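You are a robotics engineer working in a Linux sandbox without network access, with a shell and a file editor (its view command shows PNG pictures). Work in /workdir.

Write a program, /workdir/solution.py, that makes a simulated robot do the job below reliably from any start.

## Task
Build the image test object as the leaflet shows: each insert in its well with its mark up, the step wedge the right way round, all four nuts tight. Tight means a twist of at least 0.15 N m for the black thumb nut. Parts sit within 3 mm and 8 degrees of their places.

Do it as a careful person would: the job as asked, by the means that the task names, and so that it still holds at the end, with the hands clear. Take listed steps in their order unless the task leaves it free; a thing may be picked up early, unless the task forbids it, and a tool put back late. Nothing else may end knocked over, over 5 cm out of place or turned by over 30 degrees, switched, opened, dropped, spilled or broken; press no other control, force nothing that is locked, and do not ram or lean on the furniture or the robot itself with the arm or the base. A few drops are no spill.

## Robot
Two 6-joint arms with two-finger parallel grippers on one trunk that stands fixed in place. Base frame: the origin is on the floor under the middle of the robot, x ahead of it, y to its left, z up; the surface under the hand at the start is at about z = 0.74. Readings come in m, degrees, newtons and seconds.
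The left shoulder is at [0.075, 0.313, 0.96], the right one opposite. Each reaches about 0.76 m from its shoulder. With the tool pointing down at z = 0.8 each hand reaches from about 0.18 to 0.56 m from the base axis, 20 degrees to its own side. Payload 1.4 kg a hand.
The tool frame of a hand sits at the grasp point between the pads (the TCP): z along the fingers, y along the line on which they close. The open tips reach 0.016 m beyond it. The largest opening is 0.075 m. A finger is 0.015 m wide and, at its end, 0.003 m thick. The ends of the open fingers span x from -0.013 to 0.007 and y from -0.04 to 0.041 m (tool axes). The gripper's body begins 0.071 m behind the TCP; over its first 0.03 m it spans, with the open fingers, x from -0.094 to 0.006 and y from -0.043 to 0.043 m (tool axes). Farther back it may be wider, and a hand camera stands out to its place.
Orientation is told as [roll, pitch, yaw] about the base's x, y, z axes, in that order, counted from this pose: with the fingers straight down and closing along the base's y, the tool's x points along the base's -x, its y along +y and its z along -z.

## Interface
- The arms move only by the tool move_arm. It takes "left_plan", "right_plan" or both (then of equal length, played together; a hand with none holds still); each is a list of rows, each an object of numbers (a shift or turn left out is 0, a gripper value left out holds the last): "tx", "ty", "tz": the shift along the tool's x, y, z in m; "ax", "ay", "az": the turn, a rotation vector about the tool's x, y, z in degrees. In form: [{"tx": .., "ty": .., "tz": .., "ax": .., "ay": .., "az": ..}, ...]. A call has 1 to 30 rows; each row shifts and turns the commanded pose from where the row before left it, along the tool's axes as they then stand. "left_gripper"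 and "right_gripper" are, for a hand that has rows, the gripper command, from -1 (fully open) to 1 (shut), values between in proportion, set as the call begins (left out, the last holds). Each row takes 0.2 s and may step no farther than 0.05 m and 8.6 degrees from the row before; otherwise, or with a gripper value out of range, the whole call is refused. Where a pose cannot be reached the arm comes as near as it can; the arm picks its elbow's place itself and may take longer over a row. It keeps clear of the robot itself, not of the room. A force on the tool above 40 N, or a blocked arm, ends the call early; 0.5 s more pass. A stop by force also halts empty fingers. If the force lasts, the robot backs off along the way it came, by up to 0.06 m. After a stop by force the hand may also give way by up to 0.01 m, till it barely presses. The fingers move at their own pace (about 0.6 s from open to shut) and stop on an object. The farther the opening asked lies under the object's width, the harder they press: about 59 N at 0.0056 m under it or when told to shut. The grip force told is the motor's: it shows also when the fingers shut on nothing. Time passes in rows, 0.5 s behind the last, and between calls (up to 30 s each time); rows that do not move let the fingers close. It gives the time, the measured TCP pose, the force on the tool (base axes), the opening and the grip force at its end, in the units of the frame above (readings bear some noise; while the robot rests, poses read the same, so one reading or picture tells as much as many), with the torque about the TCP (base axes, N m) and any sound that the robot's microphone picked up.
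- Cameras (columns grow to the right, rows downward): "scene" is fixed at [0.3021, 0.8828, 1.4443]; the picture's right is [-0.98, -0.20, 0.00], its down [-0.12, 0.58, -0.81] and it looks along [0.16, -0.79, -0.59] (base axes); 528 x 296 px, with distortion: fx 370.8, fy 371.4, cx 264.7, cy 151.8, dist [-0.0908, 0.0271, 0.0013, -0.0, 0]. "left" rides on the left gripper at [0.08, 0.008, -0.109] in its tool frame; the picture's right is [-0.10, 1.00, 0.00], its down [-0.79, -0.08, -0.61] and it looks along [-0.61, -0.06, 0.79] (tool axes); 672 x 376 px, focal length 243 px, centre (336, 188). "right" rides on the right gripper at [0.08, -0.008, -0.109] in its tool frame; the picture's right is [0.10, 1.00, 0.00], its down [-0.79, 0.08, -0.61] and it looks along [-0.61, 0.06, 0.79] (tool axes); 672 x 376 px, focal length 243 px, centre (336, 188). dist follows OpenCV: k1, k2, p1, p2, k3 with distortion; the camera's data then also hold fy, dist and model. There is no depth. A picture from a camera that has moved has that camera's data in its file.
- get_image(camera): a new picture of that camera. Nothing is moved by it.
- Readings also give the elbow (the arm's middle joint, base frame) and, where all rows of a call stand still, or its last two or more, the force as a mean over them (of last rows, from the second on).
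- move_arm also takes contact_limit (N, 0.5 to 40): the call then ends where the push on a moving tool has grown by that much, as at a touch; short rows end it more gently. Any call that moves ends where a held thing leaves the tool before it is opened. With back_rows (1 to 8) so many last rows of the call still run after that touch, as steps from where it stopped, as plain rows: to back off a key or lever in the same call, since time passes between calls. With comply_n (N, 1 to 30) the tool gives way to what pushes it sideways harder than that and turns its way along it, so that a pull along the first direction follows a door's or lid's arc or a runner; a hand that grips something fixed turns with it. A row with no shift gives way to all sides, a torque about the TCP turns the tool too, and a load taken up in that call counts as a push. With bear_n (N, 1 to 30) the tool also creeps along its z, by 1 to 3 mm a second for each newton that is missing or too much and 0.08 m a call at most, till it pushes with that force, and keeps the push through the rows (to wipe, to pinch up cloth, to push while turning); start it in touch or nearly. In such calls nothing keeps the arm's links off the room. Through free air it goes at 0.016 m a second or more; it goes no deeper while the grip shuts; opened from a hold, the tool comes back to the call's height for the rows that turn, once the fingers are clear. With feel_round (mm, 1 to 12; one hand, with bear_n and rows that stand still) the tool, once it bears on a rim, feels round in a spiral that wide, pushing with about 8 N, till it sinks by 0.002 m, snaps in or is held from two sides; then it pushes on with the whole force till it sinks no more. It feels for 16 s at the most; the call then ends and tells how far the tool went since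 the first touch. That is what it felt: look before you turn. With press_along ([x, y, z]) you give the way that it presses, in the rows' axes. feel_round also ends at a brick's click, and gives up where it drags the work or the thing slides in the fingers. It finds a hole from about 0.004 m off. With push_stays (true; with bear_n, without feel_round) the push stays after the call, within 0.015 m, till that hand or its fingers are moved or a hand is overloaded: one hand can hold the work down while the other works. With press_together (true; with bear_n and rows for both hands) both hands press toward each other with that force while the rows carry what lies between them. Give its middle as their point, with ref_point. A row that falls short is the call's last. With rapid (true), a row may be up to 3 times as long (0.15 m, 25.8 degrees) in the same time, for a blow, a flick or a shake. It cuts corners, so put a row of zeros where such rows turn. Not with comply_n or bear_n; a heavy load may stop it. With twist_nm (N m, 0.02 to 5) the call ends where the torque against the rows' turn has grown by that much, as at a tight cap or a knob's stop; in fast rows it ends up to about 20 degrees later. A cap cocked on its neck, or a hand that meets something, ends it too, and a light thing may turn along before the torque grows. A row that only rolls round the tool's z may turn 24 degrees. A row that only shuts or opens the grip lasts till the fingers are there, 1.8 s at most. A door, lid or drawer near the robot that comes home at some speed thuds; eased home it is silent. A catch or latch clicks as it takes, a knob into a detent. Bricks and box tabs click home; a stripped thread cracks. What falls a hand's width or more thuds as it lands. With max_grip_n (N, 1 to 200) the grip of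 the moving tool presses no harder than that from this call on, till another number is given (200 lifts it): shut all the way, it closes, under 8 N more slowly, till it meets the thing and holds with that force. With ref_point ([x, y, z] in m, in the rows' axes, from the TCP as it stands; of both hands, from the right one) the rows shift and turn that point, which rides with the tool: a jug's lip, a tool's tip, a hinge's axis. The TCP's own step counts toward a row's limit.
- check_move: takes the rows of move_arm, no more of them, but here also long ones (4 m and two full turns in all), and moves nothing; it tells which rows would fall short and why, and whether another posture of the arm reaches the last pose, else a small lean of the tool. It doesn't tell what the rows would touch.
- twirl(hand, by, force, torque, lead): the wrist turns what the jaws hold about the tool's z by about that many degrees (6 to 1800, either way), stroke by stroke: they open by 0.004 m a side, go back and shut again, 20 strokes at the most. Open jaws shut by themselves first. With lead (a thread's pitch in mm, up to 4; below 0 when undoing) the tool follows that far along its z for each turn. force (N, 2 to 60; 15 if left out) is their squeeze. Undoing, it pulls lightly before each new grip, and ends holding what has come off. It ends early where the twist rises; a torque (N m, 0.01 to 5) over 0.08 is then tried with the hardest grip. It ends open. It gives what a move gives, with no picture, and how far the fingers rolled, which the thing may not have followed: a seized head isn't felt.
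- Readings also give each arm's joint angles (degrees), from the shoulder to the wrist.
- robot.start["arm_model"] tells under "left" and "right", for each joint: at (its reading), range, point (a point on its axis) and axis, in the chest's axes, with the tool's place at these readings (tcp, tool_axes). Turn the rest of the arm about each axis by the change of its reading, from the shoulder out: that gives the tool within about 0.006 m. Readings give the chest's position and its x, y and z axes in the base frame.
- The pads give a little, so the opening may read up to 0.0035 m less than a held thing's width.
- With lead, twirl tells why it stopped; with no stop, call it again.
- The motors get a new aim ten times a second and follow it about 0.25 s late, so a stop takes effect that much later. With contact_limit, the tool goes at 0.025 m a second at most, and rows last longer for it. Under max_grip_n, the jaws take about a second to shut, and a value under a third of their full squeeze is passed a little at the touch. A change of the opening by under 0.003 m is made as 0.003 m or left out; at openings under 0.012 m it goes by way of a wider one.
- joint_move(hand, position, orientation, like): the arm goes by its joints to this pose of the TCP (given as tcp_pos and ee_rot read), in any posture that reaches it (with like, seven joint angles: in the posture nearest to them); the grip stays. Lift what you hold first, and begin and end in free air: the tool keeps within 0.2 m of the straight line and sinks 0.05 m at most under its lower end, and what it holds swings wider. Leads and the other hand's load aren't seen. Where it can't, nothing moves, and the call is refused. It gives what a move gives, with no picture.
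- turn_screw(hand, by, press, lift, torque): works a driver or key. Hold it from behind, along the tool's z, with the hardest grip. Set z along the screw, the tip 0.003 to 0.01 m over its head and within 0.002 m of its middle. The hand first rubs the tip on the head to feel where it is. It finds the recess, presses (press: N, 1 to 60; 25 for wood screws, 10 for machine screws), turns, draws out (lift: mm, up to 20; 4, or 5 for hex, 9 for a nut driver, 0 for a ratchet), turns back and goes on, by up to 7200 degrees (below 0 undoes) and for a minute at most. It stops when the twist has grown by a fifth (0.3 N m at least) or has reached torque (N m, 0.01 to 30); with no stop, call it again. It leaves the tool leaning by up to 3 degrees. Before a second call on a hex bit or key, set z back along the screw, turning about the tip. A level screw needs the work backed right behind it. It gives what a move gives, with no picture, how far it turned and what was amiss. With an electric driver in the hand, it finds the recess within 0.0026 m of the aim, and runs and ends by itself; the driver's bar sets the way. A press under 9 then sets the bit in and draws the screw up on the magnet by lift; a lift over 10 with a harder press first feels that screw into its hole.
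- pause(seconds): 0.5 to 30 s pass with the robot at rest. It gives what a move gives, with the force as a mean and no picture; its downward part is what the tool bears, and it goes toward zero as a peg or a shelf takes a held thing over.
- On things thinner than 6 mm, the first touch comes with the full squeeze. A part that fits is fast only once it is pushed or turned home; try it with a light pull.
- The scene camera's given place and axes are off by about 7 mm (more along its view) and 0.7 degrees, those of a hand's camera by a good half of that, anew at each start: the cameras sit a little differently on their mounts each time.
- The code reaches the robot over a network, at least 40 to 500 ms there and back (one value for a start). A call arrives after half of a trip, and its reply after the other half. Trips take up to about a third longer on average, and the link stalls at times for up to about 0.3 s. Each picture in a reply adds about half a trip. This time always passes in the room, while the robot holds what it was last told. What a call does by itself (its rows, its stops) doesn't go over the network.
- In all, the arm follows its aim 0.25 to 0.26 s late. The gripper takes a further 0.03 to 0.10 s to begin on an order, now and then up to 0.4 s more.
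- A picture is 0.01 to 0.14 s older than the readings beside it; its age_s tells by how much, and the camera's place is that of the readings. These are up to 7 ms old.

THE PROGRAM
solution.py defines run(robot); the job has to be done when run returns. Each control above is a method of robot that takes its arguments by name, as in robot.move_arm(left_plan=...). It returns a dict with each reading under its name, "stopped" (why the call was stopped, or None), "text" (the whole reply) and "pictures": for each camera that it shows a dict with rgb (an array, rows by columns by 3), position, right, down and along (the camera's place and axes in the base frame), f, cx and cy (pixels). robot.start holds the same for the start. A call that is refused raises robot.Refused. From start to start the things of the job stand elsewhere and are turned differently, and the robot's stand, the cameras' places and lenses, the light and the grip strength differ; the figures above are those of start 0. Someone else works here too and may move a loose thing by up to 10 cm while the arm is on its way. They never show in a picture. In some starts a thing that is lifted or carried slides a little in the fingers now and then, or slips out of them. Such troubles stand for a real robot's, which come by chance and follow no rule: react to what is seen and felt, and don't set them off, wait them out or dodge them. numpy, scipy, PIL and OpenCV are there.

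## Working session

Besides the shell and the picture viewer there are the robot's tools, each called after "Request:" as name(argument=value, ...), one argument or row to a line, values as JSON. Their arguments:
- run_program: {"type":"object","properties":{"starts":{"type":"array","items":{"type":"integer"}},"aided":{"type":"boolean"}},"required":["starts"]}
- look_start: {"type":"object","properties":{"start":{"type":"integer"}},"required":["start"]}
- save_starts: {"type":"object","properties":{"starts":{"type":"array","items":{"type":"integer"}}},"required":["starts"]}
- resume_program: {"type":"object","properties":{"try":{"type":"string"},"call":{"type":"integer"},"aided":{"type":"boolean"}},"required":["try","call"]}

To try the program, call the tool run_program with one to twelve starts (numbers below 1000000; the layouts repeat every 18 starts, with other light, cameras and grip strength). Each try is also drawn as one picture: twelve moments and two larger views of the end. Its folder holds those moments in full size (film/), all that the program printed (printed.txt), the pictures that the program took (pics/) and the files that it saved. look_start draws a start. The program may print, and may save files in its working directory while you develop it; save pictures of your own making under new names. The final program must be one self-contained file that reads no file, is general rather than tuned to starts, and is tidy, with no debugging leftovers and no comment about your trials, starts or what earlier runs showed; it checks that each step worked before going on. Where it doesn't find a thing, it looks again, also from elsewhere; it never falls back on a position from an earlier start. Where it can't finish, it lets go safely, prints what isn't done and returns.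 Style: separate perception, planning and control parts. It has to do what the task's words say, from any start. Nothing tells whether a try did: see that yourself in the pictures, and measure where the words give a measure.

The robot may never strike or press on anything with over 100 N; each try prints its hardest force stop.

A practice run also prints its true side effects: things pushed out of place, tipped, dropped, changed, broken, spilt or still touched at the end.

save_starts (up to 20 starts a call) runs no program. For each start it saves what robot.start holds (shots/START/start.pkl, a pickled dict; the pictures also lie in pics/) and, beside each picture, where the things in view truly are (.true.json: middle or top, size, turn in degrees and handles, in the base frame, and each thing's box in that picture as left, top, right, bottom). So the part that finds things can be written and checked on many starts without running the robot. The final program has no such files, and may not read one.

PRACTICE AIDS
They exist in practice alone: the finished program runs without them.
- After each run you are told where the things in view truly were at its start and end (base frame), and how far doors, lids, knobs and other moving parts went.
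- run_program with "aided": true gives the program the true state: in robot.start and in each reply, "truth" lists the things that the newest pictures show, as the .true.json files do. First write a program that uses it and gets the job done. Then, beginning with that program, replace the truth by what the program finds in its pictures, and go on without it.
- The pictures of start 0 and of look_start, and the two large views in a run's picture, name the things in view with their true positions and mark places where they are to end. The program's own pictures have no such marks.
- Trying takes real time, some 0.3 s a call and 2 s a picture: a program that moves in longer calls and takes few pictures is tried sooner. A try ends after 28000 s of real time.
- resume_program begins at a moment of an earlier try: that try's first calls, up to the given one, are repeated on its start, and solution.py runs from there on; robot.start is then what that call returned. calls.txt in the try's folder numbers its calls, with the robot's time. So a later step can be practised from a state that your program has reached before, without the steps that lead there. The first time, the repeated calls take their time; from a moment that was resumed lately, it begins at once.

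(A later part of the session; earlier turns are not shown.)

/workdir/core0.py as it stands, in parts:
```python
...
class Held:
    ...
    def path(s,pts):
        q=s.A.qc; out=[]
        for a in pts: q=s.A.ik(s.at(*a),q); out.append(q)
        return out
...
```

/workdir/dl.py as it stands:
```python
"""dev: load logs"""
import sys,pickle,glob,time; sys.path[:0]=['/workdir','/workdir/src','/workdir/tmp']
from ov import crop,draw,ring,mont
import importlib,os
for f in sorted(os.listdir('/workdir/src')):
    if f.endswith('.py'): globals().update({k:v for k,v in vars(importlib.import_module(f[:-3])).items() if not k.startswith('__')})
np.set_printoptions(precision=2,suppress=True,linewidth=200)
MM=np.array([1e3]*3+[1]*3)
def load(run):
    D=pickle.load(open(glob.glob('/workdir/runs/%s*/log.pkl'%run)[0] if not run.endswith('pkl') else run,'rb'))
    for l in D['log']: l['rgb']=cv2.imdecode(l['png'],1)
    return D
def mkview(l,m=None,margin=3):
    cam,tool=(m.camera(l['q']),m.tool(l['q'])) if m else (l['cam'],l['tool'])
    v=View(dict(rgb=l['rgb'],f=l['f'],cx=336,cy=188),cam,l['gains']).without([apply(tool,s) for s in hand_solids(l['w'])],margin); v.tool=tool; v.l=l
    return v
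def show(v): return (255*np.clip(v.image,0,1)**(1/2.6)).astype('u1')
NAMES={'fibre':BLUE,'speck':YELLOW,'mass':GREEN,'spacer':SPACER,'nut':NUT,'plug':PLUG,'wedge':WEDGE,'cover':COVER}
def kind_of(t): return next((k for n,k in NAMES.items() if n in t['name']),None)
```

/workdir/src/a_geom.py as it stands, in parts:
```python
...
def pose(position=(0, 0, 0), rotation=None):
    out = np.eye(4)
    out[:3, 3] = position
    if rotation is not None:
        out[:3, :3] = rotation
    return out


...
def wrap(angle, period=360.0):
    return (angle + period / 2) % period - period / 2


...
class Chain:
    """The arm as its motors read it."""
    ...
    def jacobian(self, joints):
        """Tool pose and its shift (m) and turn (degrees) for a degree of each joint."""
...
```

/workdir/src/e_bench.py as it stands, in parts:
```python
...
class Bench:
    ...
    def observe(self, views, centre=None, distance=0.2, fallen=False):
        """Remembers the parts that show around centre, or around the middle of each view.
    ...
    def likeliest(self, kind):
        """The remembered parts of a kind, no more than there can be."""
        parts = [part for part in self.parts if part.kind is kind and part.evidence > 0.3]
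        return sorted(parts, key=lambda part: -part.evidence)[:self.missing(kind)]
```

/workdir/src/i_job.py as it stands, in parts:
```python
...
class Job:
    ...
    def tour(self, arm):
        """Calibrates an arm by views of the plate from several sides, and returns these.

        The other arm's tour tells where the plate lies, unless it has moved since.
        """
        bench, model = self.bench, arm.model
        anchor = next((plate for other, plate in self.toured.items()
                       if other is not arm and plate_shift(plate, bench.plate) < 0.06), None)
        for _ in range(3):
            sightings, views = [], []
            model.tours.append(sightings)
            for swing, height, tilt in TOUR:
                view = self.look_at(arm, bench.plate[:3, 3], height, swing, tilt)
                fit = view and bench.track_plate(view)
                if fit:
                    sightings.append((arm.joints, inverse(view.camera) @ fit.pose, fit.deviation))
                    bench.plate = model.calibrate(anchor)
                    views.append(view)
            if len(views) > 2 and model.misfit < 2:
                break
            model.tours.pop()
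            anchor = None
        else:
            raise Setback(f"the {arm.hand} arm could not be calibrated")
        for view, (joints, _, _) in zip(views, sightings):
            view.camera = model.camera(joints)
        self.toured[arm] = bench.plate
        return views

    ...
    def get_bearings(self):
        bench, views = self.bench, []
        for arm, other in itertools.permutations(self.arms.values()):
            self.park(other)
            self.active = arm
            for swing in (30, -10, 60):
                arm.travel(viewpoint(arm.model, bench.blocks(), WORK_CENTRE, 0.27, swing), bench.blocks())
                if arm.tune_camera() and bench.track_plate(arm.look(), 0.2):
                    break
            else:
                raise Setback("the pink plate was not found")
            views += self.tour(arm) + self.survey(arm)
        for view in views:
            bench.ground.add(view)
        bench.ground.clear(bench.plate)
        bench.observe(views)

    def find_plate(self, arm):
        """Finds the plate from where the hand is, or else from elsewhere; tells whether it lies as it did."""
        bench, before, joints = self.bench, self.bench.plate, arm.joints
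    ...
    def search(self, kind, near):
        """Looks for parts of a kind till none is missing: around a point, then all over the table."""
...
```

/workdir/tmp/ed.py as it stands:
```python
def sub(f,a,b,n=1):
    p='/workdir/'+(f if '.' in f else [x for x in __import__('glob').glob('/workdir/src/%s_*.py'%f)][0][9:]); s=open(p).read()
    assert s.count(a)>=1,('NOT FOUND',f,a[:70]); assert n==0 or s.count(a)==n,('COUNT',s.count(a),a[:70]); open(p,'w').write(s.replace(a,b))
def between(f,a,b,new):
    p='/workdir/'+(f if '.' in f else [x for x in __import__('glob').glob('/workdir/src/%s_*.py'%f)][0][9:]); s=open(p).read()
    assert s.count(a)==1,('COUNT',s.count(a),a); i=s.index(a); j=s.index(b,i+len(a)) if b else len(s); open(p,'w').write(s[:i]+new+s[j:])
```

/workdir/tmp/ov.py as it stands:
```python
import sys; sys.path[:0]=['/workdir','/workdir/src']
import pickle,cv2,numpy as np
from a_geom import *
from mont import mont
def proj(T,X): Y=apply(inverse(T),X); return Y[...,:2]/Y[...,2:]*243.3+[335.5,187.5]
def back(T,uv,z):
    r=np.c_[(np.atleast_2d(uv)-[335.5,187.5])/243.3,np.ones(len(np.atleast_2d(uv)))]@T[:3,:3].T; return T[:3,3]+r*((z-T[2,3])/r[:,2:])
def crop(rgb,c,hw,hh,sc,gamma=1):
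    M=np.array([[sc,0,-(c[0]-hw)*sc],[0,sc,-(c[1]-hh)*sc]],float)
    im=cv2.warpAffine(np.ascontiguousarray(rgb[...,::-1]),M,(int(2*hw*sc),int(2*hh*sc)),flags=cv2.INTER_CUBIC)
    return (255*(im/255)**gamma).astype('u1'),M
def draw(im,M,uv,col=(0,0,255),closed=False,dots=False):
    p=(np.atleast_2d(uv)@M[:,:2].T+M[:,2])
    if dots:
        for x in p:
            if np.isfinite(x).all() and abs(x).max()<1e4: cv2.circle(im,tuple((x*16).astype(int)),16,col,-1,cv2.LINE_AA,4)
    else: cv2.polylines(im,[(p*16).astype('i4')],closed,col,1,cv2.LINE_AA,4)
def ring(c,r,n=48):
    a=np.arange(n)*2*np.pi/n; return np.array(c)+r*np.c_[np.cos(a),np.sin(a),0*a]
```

View /workdir/tmp/m.png

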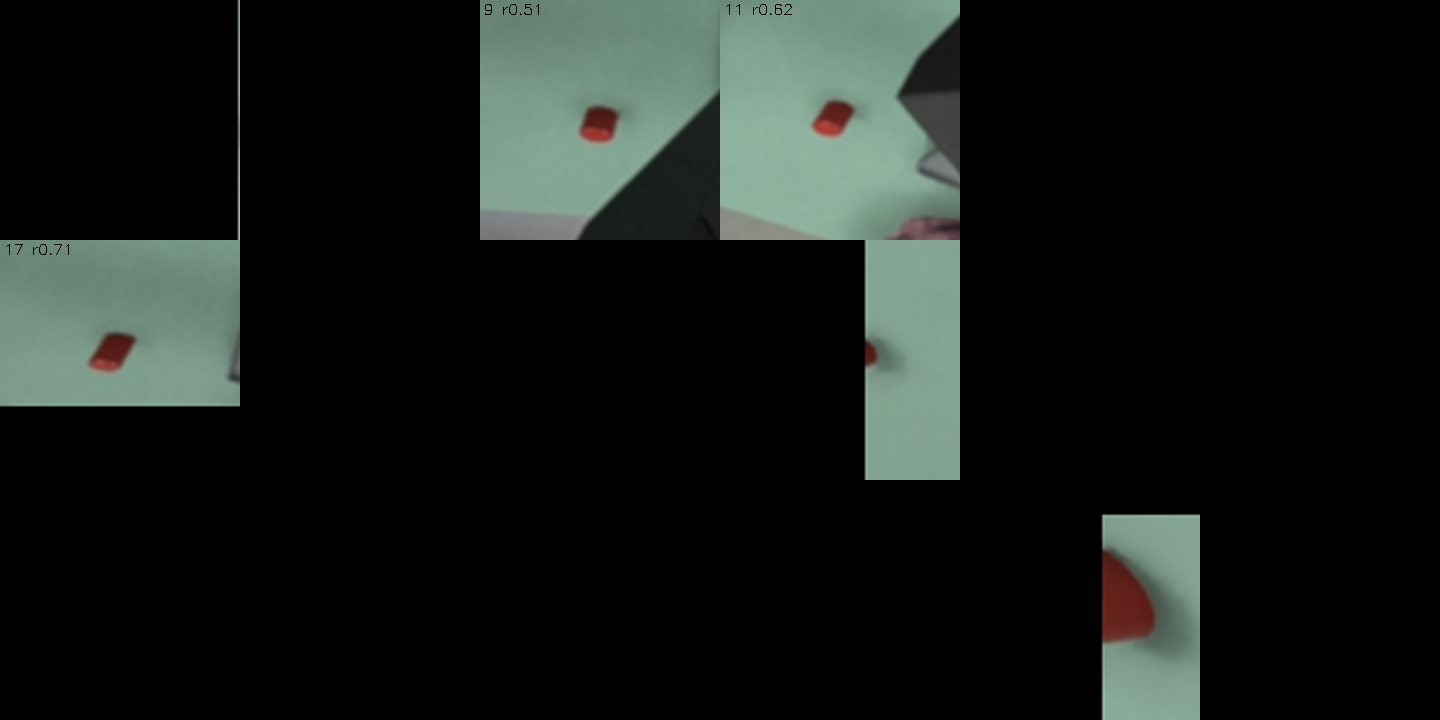

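```bash
cd /workdir && cat > tmp/e7.py <<'E'
import sys; sys.path.insert(0,'/workdir/tmp')
from ed import *
sub('i','''        bench.observe(views)
''','''        bench.observe(views)
        for kind in KINDS:
            self.search(kind, next((part.pose[:3, 3] for part in bench.likeliest(kind)), WORK_CENTRE))
''')
sub('i','model.misfit < 2','model.misfit < 1.6')
E
python3 tmp/e7.py; echo '{}' > tmp/cfg.json; ls runs/029_start0 runs/029_start0/film | head -40
```

```text
runs/029_start0:
calls.txt
ck24.pkl
ck25.pkl
ck26.pkl
dev.txt
film
film.png
log.pkl
pics
printed.txt
solution.py

runs/029_start0/film:
00_1061s.png
01_1061s.png
02_1122s.png
03_1122s.png
04_1122s.png
05_1183s.png
06_1183s.png
07_1246s.png
08_1246s.png
09_1246s.png
10_1277s.png
11_1277s.png
```

Request:
run_program(
  starts=[1,2,3,4],
  aided=true,
)

```text
start 1: the program ran to its end; ended at 1665 s after 709 calls; force stops 0; side effects: none; picture: runs/030_start1/film.png
truly, at the start (base frame, m): pink insert plate middle [0.485, 0.086, 0.766], turned -144.0 degrees; blue fibre insert middle [0.545, 0.34, 0.758], turned -90.0 degrees; yellow speck insert middle [0.649, 0.406, 0.758], turned -90.0 degrees; green mass insert middle [0.597, 0.274, 0.758], turned -90.0 degrees; green mass insert middle [0.649, 0.34, 0.758], turned -90.0 degrees; blue fibre insert middle [0.597, 0.406, 0.758], turned -90.0 degrees; yellow speck insert middle [0.545, 0.274, 0.758], turned -90.0 degrees; yellow speck insert middle [0.597, 0.34, 0.758], turned -90.0 degrees; green mass insert middle [0.545, 0.406, 0.758], turned -90.0 degrees; blue fibre insert middle [0.649, 0.274, 0.758], turned -90.0 degrees; step wedge middle [0.441, 0.304, 0.758], turned 0.0 degrees; clear cover plate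 middle [0.54, -0.125, 0.753], turned -2.0 degrees; red contrast plug middle [0.243, -0.199, 0.751], turned -148.0 degrees; white spacer middle [0.493, 0.406, 0.753], turned -90.0 degrees; white spacer middle [0.493, 0.34, 0.753], turned -90.0 degrees; white spacer middle [0.493, 0.274, 0.753], turned -90.0 degrees
truly, at the end (base frame, m): pink insert plate middle [0.329, -0.021, 0.766], turned -94.0 degrees; blue fibre insert middle [0.37, 0.03, 0.764], turned -93.0 degrees; yellow speck insert middle [0.296, 0.036, 0.764], turned -165.0 degrees; green mass insert middle [0.365, -0.046, 0.764], turned 174.0 degrees; green mass insert middle [0.293, -0.002, 0.764], turned -167.0 degrees; blue fibre insert middle [0.29, -0.04, 0.764], turned 89.0 degrees; yellow speck insert middle [0.368, -0.008, 0.764], turned 118.0 degrees; yellow speck insert middle [0.328, -0.042, 0.764], turned -168.0 degrees; green mass insert middle [0.333, 0.033, 0.764], turned 177.0 degrees; blue fibre insert middle [0.331, -0.005, 0.764], turned -94.0 degrees; step wedge middle [0.326, -0.08, 0.764], turned -94.0 degrees; clear cover plate middle [0.33, -0.021, 0.788], turned 86.0 degrees; red contrast plug middle [0.33, -0.021, 0.795], turned -152.0 degrees; white spacer middle [0.378, -0.111, 0.77], turned -148.0 degrees; white spacer middle [0.281, 0.068, 0.77], turned -147.0 degrees; white spacer middle [0.389, 0.061, 0.77], turned -150.0 degrees
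Trying again: stopped in row 6 (left hand): the held thing left the tool; the commanded pose is now the measured one.
Trying again: the yellow insert is not where it was.
Trying again: the step wedge did not go in.
Trying again: the nut is not tight yet.
Trying again: the nut is not tight yet.
Trying again: the nut is not tight yet.
Trying again: the nut is not tight yet.

start 2: the program ran to its end; ended at 2218 s after 1085 calls; force stops 1, the hardest at 40 N; side effects: none; picture: runs/030_start2/film.png
truly, at the start (base frame, m): pink insert plate middle [0.537, 0.061, 0.766], turned -179.0 degrees; blue fibre insert middle [0.545, 0.29, 0.758], turned -90.0 degrees; yellow speck insert middle [0.649, 0.356, 0.758], turned -90.0 degrees; green mass insert middle [0.597, 0.224, 0.758], turned -90.0 degrees; green mass insert middle [0.649, 0.29, 0.758], turned -90.0 degrees; blue fibre insert middle [0.597, 0.356, 0.758], turned -90.0 degrees; yellow speck insert middle [0.545, 0.224, 0.758], turned -90.0 degrees; yellow speck insert middle [0.597, 0.29, 0.758], turned -90.0 degrees; green mass insert middle [0.545, 0.356, 0.758], turned -90.0 degrees; blue fibre insert middle [0.649, 0.224, 0.758], turned -90.0 degrees; step wedge middle [0.441, 0.254, 0.758], turned 0.0 degrees; clear cover plate middle [0.529, -0.175, 0.753], turned 5.0 degrees; red contrast plug middle [0.436, -0.292, 0.755], turned -85.0 degrees; white spacer middle [0.493, 0.224, 0.753], turned -90.0 degrees; black thumb nut middle [0.643, -0.273, 0.751], turned -85.0 degrees; black thumb nut middle [0.591, -0.277, 0.751], turned -85.0 degrees
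truly, at the end (base frame, m): pink insert plate middle [0.346, -0.01, 0.766], turned 103.0 degrees; blue fibre insert middle [0.32, -0.071, 0.764], turned 101.0 degrees; yellow speck insert middle [0.394, -0.055, 0.764], turned -109.0 degrees; green mass insert middle [0.386, -0.017, 0.764], turned -167.0 degrees; blue fibre insert middle [0.378, 0.02, 0.764], turned -76.0 degrees; yellow speck insert middle [0.312, -0.035, 0.764], turned -112.0 degrees; yellow speck insert middle [0.341, 0.011, 0.764], turned -176.0 degrees; green mass insert middle [0.357, -0.063, 0.764], turned -111.0 degrees; blue fibre insert middle [0.349, -0.026, 0.764], turned -79.0 degrees; step wedge middle [0.333, 0.048, 0.764], turned 102.0 degrees; clear cover plate middle [0.346, -0.009, 0.788], turned 102.0 degrees; red contrast plug middle [0.437, -0.298, 0.755], turned -83.0 degrees; white spacer middle [0.379, 0.085, 0.77], turned -102.0 degrees; white spacer middle [0.417, -0.082, 0.77], turned -114.0 degrees; black thumb nut middle [0.38, 0.086, 0.791], turned 34.0 degrees; black thumb nut middle [0.311, -0.106, 0.791], turned -86.0 degrees
Trying again: the spacer is not in its seat.
Trying again: the spacer did not go in.
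Trying again: the spacer is not where it was.
Trying again: the spacer is not where it was.
Trying again: the spacer is not where it was.
Trying again: the spacer is not where it was.
Trying again: stopped in row 1 (right hand): the force on the tool passed its limit at 40 N (the readings are from after the stop); the commanded pose is now the measured one.
Trying again: the fingers missed the spacer.
Trying again: stopped in row 1 (right hand): the held thing left the tool; the commanded pose is now the measured one.
Trying again: the nut is not tight yet.
Trying again: the nut is not tight yet.
Trying again: the nut is not tight yet.
Trying again: stopped in row 2 (right hand): the held thing left the tool; the commanded pose is now the measured one.
Trying again: stopped in row 1 (right hand): the held thing left the tool; the commanded pose is now the measured one.
Trying again: the nut is not tight yet.
Trying again: the nut is not tight yet.
Trying again: the nut is not tight yet.
Trying again: the nut is not tight yet.
Trying again: the nut is not tight yet.
Trying again: the red plug is not where it was.
Trying again: the red plug is not where it was.
Trying again: the red plug is not where it was.
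Trying again: the red plug is not where it was.
Trying again: the red plug is not where it was.
Trying again: the red plug is not where it was.
Trying again: the red plug is not where it was.
Trying again: the red plug is not where it was.
Trying again: the red plug is not where it was.
Trying again: the red plug is not where it was.
Trying again: the red plug is not where it was.
Trying again: the red plug is not where it was.
Trying again: the red plug is not where it was.
Trying again: the red plug is not where it was.
FAILED Setback('the red plug could not be put in')

start 3: the program ran to its end; ended at 2692 s after 1231 calls; force stops 0; side effects: none; picture: runs/030_start3/film.png
truly, at the start (base frame, m): pink insert plate middle [0.456, -0.005, 0.766], turned 179.0 degrees; blue fibre insert middle [0.545, 0.29, 0.758], turned -90.0 degrees; yellow speck insert middle [0.649, 0.356, 0.758], turned -90.0 degrees; green mass insert middle [0.597, 0.224, 0.758], turned -90.0 degrees; green mass insert middle [0.649, 0.29, 0.758], turned -90.0 degrees; blue fibre insert middle [0.597, 0.356, 0.758], turned -90.0 degrees; yellow speck insert middle [0.545, 0.224, 0.758], turned -90.0 degrees; yellow speck insert middle [0.597, 0.29, 0.758], turned -90.0 degrees; green mass insert middle [0.545, 0.356, 0.758], turned -90.0 degrees; blue fibre insert middle [0.649, 0.224, 0.758], turned -90.0 degrees; step wedge middle [0.441, 0.254, 0.758], turned 0.0 degrees; clear cover plate middle [0.545, -0.176, 0.753], turned 0.0 degrees; red contrast plug middle [0.253, -0.242, 0.751], turned 144.0 degrees; white spacer middle [0.493, 0.356, 0.753], turned -90.0 degrees; white spacer middle [0.493, 0.29, 0.753], turned -90.0 degrees; white spacer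 middle [0.493, 0.224, 0.753], turned -90.0 degrees
truly, at the end (base frame, m): pink insert plate middle [0.335, -0.004, 0.766], turned 100.0 degrees; yellow speck insert middle [0.382, -0.05, 0.764], turned -115.0 degrees; green mass insert middle [0.376, -0.013, 0.764], turned -170.0 degrees; blue fibre insert middle [0.369, 0.024, 0.764], turned -78.0 degrees; yellow speck insert middle [0.331, 0.017, 0.764], turned 173.0 degrees; green mass insert middle [0.345, -0.058, 0.764], turned -113.0 degrees; blue fibre insert middle [0.338, -0.02, 0.764], turned 102.0 degrees; step wedge middle [0.325, 0.054, 0.764], turned 100.0 degrees; clear cover plate middle [0.336, -0.005, 0.788], turned -80.0 degrees; red contrast plug middle [0.253, -0.242, 0.751], turned 144.0 degrees; white spacer middle [0.373, 0.09, 0.77], turned -139.0 degrees; white spacer middle [0.403, -0.08, 0.77], turned -152.0 degrees; black thumb nut middle [0.321, -0.16, 0.747], turned 95.0 degrees; black thumb nut middle [0.404, -0.079, 0.791], turned -134.0 degrees; pink patient top middle [0.559, -0.454, 0.779], its own corners (two of the hem, then the upper outer ends) [[0.566, -0.548, 0.744], [0.539, -0.442, 0.742], [0.687, -0.532, 0.752], [0.497, -0.523, 0.741]], the middle of its top edge [0.59, -0.342, 0.744], 12% lying open; insert tray middle [0.545, 0.29, 0.746], turned -90.0 degrees
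Trying again: the yellow insert is not where it was.
Trying again: the nut is not tight yet.
Trying again: the nut is not tight yet.
Trying again: the nut is not tight yet.
Trying again: the nut is not tight yet.
Trying again: the nut is not tight yet.
Trying again: stopped in row 6 (right hand): the held thing left the tool; the commanded pose is now the measured one.
Trying again: the nut is not where it was.
Trying again: the nut did not go in.
Trying again: the nut did not go in.
Trying again: the nut did not go in.
Trying again: the nut did not go in.
Trying again: the nut did not go in.
Trying again: the nut did not go in.
Trying again: the nut did not go in.
Trying again: the nut did not go in.
Trying again: the nut did not go in.
Trying again: the nut did not go in.
FAILED Setback('the nut could not be put in')

start 4: the program ran to its end; ended at 2577 s after 1157 calls; force stops 0; side effects: none; picture: runs/030_start4/film.png
truly, at the start (base frame, m): pink insert plate middle [0.463, 0.134, 0.766], turned 98.0 degrees; blue fibre insert middle [0.545, 0.39, 0.758], turned -90.0 degrees; yellow speck insert middle [0.649, 0.456, 0.758], turned -90.0 degrees; green mass insert middle [0.597, 0.324, 0.758], turned -90.0 degrees; green mass insert middle [0.649, 0.39, 0.758], turned -90.0 degrees; blue fibre insert middle [0.597, 0.456, 0.758], turned -90.0 degrees; yellow speck insert middle [0.545, 0.324, 0.758], turned -90.0 degrees; yellow speck insert middle [0.597, 0.39, 0.758], turned -90.0 degrees; green mass insert middle [0.545, 0.456, 0.758], turned -90.0 degrees; blue fibre insert middle [0.649, 0.324, 0.758], turned -90.0 degrees; step wedge middle [0.441, 0.354, 0.758], turned 0.0 degrees; clear cover plate middle [0.556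, -0.079, 0.753], turned -4.0 degrees; red contrast plug middle [0.35, -0.17, 0.751], turned -40.0 degrees; white spacer middle [0.493, 0.456, 0.753], turned -90.0 degrees; white spacer middle [0.493, 0.39, 0.753], turned -90.0 degrees; white spacer middle [0.493, 0.324, 0.753], turned -90.0 degrees
truly, at the end (base frame, m): pink insert plate middle [0.334, -0.015, 0.766], turned 88.0 degrees; blue fibre insert middle [0.294, -0.067, 0.764], turned -84.0 degrees; yellow speck insert middle [0.37, -0.071, 0.764], turned -128.0 degrees; green mass insert middle [0.297, 0.008, 0.764], turned 180.0 degrees; green mass insert middle [0.332, -0.068, 0.764], turned -175.0 degrees; blue fibre insert middle [0.373, 0.005, 0.764], turned -92.0 degrees; yellow speck insert middle [0.295, -0.03, 0.764], turned -127.0 degrees; yellow speck insert middle [0.334, 0.006, 0.764], turned 165.0 degrees; green mass insert middle [0.372, -0.033, 0.764], turned -129.0 degrees; blue fibre insert middle [0.333, -0.031, 0.764], turned -94.0 degrees; step wedge middle [0.336, 0.044, 0.764], turned 87.0 degrees; clear cover plate middle [0.335, -0.015, 0.788], turned -92.0 degrees; red contrast plug middle [0.35, -0.17, 0.751], turned -40.0 degrees; white spacer middle [0.392, 0.069, 0.77], turned -109.0 degrees; white spacer middle [0.384, -0.103, 0.77], turned -144.0 degrees; white spacer middle [0.277, -0.099, 0.77], turned -169.0 degrees
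Trying again: the yellow insert is not where it was.
Trying again: the yellow insert is not where it was.
Trying again: the yellow insert is not where it was.
Trying again: the yellow insert is not where it was.
Trying again: the yellow insert is not where it was.
Trying again: the yellow insert is not where it was.
Trying again: stopped in row 3 (right hand): the held thing left the tool; the commanded pose is now the measured one.
Trying again: the nut is not where it was.
Trying again: no nut can be reached.
Trying again: the right arm does not reach there.
Trying again: the nut did not go in.
Trying again: the nut did not go in.
Trying again: the nut did not go in.
Trying again: the nut did not go in.
Trying again: the nut did not go in.
Trying again: the nut did not go in.
Trying again: the nut did not go in.
Trying again: the nut did not go in.
FAILED Setback('the nut could not be put in')
```

```bash
cd /workdir; for s in 1 2 3 4; do echo "= $s"; grep -n "STOPPED.*left the tool\|STOPPED.*40 N" runs/030_start$s/dev.txt | cut -c1-60 | tr '\n' ';'; echo; done; ./lg 030_start1 "TIGHT|PRINT|searched|grasp [^0]" 150 | grep -v "^\[4[0-9] \|^\[5[0-9] "; ./lg 030_start3 "TIGHT" | tr '\n' ' '; ./lg 030_start2 "TIGHT" | tr '\n' ' '; ./lg 030_start4 "TIGHT" | tr '\n' ' '
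```

```text
= 1
78:[104 240s] STOPPED stopped in row 6 (left hand): the held;
= 2
369:[377 825s] STOPPED stopped in row 1 (right hand): the fo;390:[398 868s] STOPPED stopped in row 1 (right hand): the he;670:[664 1418s] STOPPED stopped in row 2 (right hand): the h;672:[665 1419s] STOPPED stopped in row 1 (right hand): the h;
= 3
384:[381 781s] STOPPED stopped in row 5 (right hand): the he;503:[498 988s] STOPPED stopped in row 5 (right hand): the he;543:[537 1054s] STOPPED stopped in row 6 (right hand): the h;
= 4
529:[526 1144s] STOPPED stopped in row 3 (right hand): the h;
== /workdir/runs/030_start1/dev.txt
[104 240s] PRINT Trying again: stopped in row 6 (left hand): the held thing left the tool; the commanded pose is now the measured one.
[110 248s] searched blue [(array([58.3, 41.5, 75.4]), 90, np.float64(0.7))]
[110 248s] grasp 90 blue [58.3 41.5 75.4] ('L', 62, array([38.4, 24.]))
[136 316s] PRINT Trying again: the yellow is not where it was.
[141 325s] searched yellow [(array([64.6, 40.3, 76.]), 0, np.float64(3.0)), (array([59.2, 33.6, 75.8]), 0, np.float64(2.5)), (array([54., 27., 76.]), 
[239 577s] PRINT Trying again: the step wedge did not go in.
[244 589s] searched step wedge [(array([33.7, 14.3, 75.4]), 0, np.float64(7.9))]
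[401 965s] TIGHT False 0.21 strokes 12
[405 970s] PRINT Trying again: the nut is not tight yet.
[417 992s] TIGHT True 0.28 strokes 13
[481 1151s] TIGHT False 0.27 strokes 23
[485 1156s] PRINT Trying again: the nut is not tight yet.
[505 1188s] TIGHT False 0.18 strokes 24
[509 1193s] PRINT Trying again: the nut is not tight yet.
[521 1213s] TIGHT True 0.28 strokes 25
[592 1405s] TIGHT True 0.34 strokes 36
[671 1601s] TIGHT False 0.23 strokes 48
[675 1605s] PRINT Trying again: the nut is not tight yet.
[686 1623s] TIGHT True 0.28 strokes 49
== /workdir/runs/030_start3/dev.txt [369 764s] TIGHT False 0.19 strokes 10 [402 806s] TIGHT True 0.28 strokes 12 [474 951s] TIGHT False 0.25 strokes 25 [515 1010s] TIGHT True 0.39 strokes 28 == /workdir/runs/030_start2/dev.txt [540 1193s] TIGHT False 0.17 strokes 10 [563 1223s] TIGHT False 0.18 strokes 11 [587 1254s] TIGHT False 0.21 strokes 12 [604 1277s] TIGHT True 0.28 strokes 13 [700 1478s] TIGHT True 0.28 strokes 25 [771 1644s] TIGHT False 0.09 strokes 35 [794 1673s] TIGHT False 0.24 strokes 36 [811 1694s] TIGHT True 0.33 strokes 37 [886 1872s] TIGHT False 0.24 strokes 47 [909 1901s] TIGHT False 0.08 strokes 48 [927 1925s] TIGHT True 0.30 strokes 49 == /workdir/runs/030_start4/dev.txt [439 965s] TIGHT True 0.28 strokes 10 [505 1103s] TIGHT True 0.30 strokes 23 
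```

```bash
cd /workdir && cat > tmp/t1.py <<'E'
from dl import *
for run in sys.argv[1:]:
    D=load(run); ch={h:Chain(D['start'],h) for h in ('left','right')}; prev=None; out=''
    for m in D['moves']:
        h='left' if any('left' in k for k in m['k']) else 'right'; d=m['d']
        if 'twist_nm' in m['k'] and d['stopped']: print(out); out='%d stop row %s Mz%.2f:'%(m['call'],d['stopped'].split()[3],d[h+'_wrist_torque'][2]); 
        elif 'is_tight' in m['tag']:
            q=np.array(d[h+'_joint angles'])[JOINTS]; s=ch[h].jacobian(q)[1][:,5]; t=(np.degrees(s[:3])@d[h+'_contact_force']+s[3:]@d[h+'_wrist_torque'])*np.sign(s[5])
            out+=' %.1f/%d,%d'%(-wrap(d[h+'_ee_rot'][2]-prev[h+'_ee_rot'][2]),100*d[h+'_wrist_torque'][2],100*t)
        prev=d
    print(out)
E
./r t1 030_start1 030_start2; ./lg 030_start2 "plate m" | tail -12 | cut -c1-90
```

```text
390 stop row 9 Mz-0.07: -0.0/-2,-2 0.5/23,6 0.4/25,9 0.3/34,17 0.7/37,26 0.7/36,26 0.6/40,20 0.9/39,19 0.6/38,21 1.1/39,24 0.5/42,21
413 stop row 2 Mz0.05: -0.0/5,12 0.2/26,23 0.3/38,24 0.4/36,27
470 stop row 5 Mz-0.10: -0.1/-7,-2 0.4/10,8 0.1/16,12 0.1/18,18 0.2/24,22 0.2/28,26 0.3/27,25 0.2/23,19 0.2/24,21 0.2/27,24 0.2/27,29
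494 stop row 3 Mz0.00: 0.1/3,3 0.2/20,6 0.2/26,12 0.4/26,15 0.6/31,15 0.6/35,17 0.6/32,16 0.5/35,18 0.5/38,26 0.4/38,22 0.5/35,17
517 stop row 3 Mz0.09: -0.1/8,3 0.4/28,12 0.4/38,13 0.6/43,27
587 stop row 5 Mz-0.20: -0.2/-13,3 0.4/14,11 0.3/20,18 0.3/28,19 0.5/35,33
660 stop row 3 Mz-0.10: -0.2/-19,-11 0.4/4,-1 0.2/8,5 0.2/19,11 0.4/24,18 0.2/24,15 0.2/21,15 0.2/30,24 0.2/23,19 0.3/25,18 0.2/26,22
683 stop row 3 Mz0.08: -0.1/13,7 0.4/25,24 0.2/31,27

529 stop row 4 Mz0.02: -0.0/-9,2 0.6/14,10 0.4/17,15 0.8/23,18 1.0/27,22 0.9/27,18 1.0/28,23 1.0/25,15 1.0/28,18 1.0/31,20 1.0/26,17
552 stop row 4 Mz-0.12: -0.2/-5,-3 0.4/15,8 0.3/20,6 0.4/20,11 0.8/26,16 0.7/27,17 0.6/23,13 0.6/25,16 0.6/24,16 0.6/26,18 0.5/28,18
576 stop row 3 Mz0.00: 0.1/6,4 0.4/17,10 0.4/24,15 0.6/26,21 1.0/28,23 0.8/30,23 0.8/26,19 0.8/30,25 1.1/31,24 0.9/26,15 0.6/35,21
599 stop row 6 Mz-0.02: -0.2/20,24 0.3/27,23 0.4/26,29 0.5/26,15 0.6/34,28
660 stop row 6 Mz-0.05: -0.0/4,4 0.5/20,20 0.7/26,28 2.3/2,-3
674 stop row 3 Mz-0.03:
693 stop row 3 Mz-0.09: -0.1/-6,-2 0.5/13,8 0.4/17,16 0.5/19,10 0.9/21,17 0.6/23,24 0.4/28,32
760 stop row 5 Mz-0.10: -0.1/-12,-12 0.5/16,6 0.3/19,11 0.6/23,8 0.6/24,14 0.6/28,17 0.6/23,18 0.5/21,15 0.5/22,10 0.5/20,10 0.6/17,8
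783 stop row 4 Mz-0.03: -0.0/-4,1 0.3/18,10 0.2/19,9 0.3/27,18 0.5/31,24 0.5/32,21 0.3/32,24 0.4/30,19 0.3/35,25 0.6/27,16 0.4/38,23
806 stop row 3 Mz0.07: 0.2/8,7 0.3/24,15 0.2/28,20 0.3/33,24 0.5/38,33
875 stop row 5 Mz-0.11: -0.0/-12,-2 0.5/10,1 0.6/15,12 0.8/18,11 1.1/24,20 0.8/28,19 0.6/31,24 0.4/32,23 0.6/35,24 0.4/31,25 0.5/31,24
898 stop row 4 Mz-0.12: -0.1/0,6 0.4/19,0 0.3/26,11 0.5/28,16 0.8/34,11 0.6/31,17 0.5/28,20 0.5/28,19 0.7/31,17 0.6/34,16 0.7/33,8
921 stop row 3 Mz-0.04: -0.0/-5,2 0.4/22,17 0.4/24,25 0.6/35,23 0.8/31,18 0.7/39,29
[678 1439s] plate measure<tighten None None 
[681 1445s] plate measure<tighten n265 q0.65 d[-0. -0.2 -4.7 0.8 1. 0.4] err[5.7 2. -1. -0
[683 1449s] plate measure<tighten n83 q0.65 d[0.4 0.4 3.3 -1.3 -0.2 0.7] err[6.1 2.4 2.3 -
[704 1482s] plate measure<tighten None None 
[707 1488s] plate measure<tighten n263 q0.66 d[-0.6 1.4 -0.1 0.2 -0.2 0.1] err[5.1 3. -0.6
[709 1492s] plate measure<tighten n83 q0.65 d[1.6 -0.2 2.3 -1. -0.3 0.6] err[6.7 2.8 1.7 -
[775 1648s] plate measure<tighten n178 q0.73 d[0.9 1.3 -1.5 -0.1 -0.6 0.2] err[4.9 0.8 -0.
[798 1677s] plate measure<tighten n212 q0.79 d[0.4 0.1 -0.2 0. 0. -0.1] err[4.7 0.2 -0.2 -
[815 1698s] plate measure<tighten n203 q0.85 d[0.8 -0.6 -0.4 -0. -0.1 -0.2] err[4.4 0.3 -0
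[890 1876s] plate measure<tighten n278 q0.81 d[-1.1 -0.1 -0.2 0.1 1. 0.2] err[3.7 1.6 -0.2
[913 1905s] plate measure<tighten n181 q0.85 d[1.2 -0.5 0.2 -0.2 0.2 -2.2] err[4. 0. 0.1 -
[931 1929s] plate measure<tighten n178 q0.79 d[-0.4 -0.5 -0.1 -0.1 -0.2 -0.7] err[3.9 0.5 
```

```bash
cd /workdir && grep -h STOPPED runs/030_start3/dev.txt | cut -c1-230 | sed -n '1p;3p'; ./lg 030_start3 "grasp|confirm|held|CONTACT|THREAD|searched|PRINT|close|STOP" 120 | awk -F'[[ ]' '$2>525 && $2<600' | head -32; ./lg 030_start4 "grasp|confirm|held|CONTACT|THREAD|searched|PRINT|close|STOP" 120 | awk -F'[[ ]' '$2>515 && $2<640' | head -34
```

```text
[358 753s] STOPPED stopped in row 5 (right hand): the torque grew by the amount asked; the commanded pose is now the measured one
[393 797s] STOPPED stopped in row 3 (right hand): the torque grew by the amount asked; the commanded pose is now the measured one
[529 1036s] grasp 0 nut [38.5 -14.3 74.8] ('R', 0, False)
[531 1039s] confirm nut True d [1.9 -0.3 -0.6 0. -0.1 -0.] err None
[533 1044s] close w22.8 27.4
[536 1051s] held q0.68 c0.98 s0.60 d [0.7 -0.2 -0.6 -0. -0.6 -0.]
[537 1054s] STOPPED stopped in row 6 (right hand): the held thing left the tool; the commanded pose is now the measured 
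[537 1054s] PRINT Trying again: stopped in row 6 (right hand): the held thing left the tool; the commanded pose is now t
[572 1118s] searched nut [(array([64.9, -27.6, 75.2]), 0, np.float64(2.9))]
[572 1118s] grasp 0 nut [64.9 -27.6 75.2] ('R', 30, array([43.2, -40.]))
[575 1127s] confirm nut False d [0. 0. 0. 0. 0. 0.] err [14.6 -73.1 1.3]
[575 1127s] PRINT Trying again: the nut is not where it was.
[519 1128s] grasp 0 nut [46.7 -25.6 74.9] ('R', 0, False)
[521 1133s] confirm nut True d [-0.5 -2. 0.3 -0. -0.1 -0.] err None
[523 1137s] close w22.1 30.7
[525 1142s] held q0.74 c0.98 s0.67 d [0.8 -0.3 -0.7 -0. -0.8 0.]
[526 1144s] STOPPED stopped in row 3 (right hand): the held thing left the tool; the commanded pose is now the measured 
[526 1144s] PRINT Trying again: stopped in row 3 (right hand): the held thing left the tool; the commanded pose is now t
[561 1209s] searched nut [(array([65.5, -20.4, 75.3]), 0, np.float64(3.3))]
[561 1209s] grasp 0 nut [65.5 -20.4 75.3] ('R', 40, array([44.8, -27.2]))
[564 1220s] confirm nut False d [0. 0. 0. 0. 0. 0.] err None
[564 1220s] PRINT Trying again: the nut is not where it was.
[594 1274s] searched nut [(array([65.6, -20.3, 75.6]), 90, np.float64(1.9))]
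[594 1274s] grasp 90 nut [65.6 -20.3 75.6] None
[594 1274s] grasp 90 nut [65.6 -20.3 75.6] None
[594 1274s] PRINT Trying again: no nut can be reached.
[628 1337s] searched nut [(array([65.2, -20.4, 75.5]), 90, np.float64(0.7))]
[628 1337s] grasp 90 nut [65.2 -20.4 75.5] ('R', 130, array([38.4, -22.4]))
[630 1342s] confirm nut True d [-0.4 1.3 2.5 -0. -0. -1.1] err None
[632 1347s] close w21.1 30.1
[637 1358s] grasp 90 nut [39. -22.2 75.3] ('R', 62, array([38.4, -22.4]))
[637 1358s] PRINT Trying again: the right arm does not reach there.
```

```bash
cd /workdir && ls && wc -l src/*.py && cat solution.py && cat tmp/cfg.json
```

```text
__pycache__
core0.py
dev.py
devlog.py
dl.py
kin.py
lg
mont.py
pics
r
runs
shots
show.py
solution.py
src
start0
tmp
vis.py
   191 src/a_geom.py
   198 src/b_edges.py
    87 src/c_plate.py
   350 src/d_parts.py
   199 src/e_bench.py
   138 src/f_model.py
   321 src/g_plan.py
   174 src/h_arm.py
   420 src/i_job.py
  2078 total
import sys, glob, json, traceback; sys.path[:0]=['/workdir','/workdir/src']
import devlog
from devlog import *
def run(robot):
    C=json.load(open('/workdir/tmp/cfg.json')); robot=Spy(robot); first=0
    if C.get('run'):
        first=C['ck']; job=restore(glob.glob('/workdir/runs/%s*/ck%02d.pkl'%(C['run'],first))[0],robot)
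    else: job=Job(robot)
    JOB[0]=job
    try:
        if C.get('script'): exec(open('/workdir/tmp/'+C['script']+'.py').read(),dict(globals(),job=job,robot=robot)); return
        for k,step in list(enumerate(job.steps()))[first:C.get('stop',99)]:
            step(); checkpoint(job,k+1)
    except Exception as e:
        note(traceback.format_exc()); print('FAILED',repr(e))
    finally:
        if not C.get('stop') and not C.get('script'): job.withdraw(); final(job)
        save(start=robot.start)
{}
```

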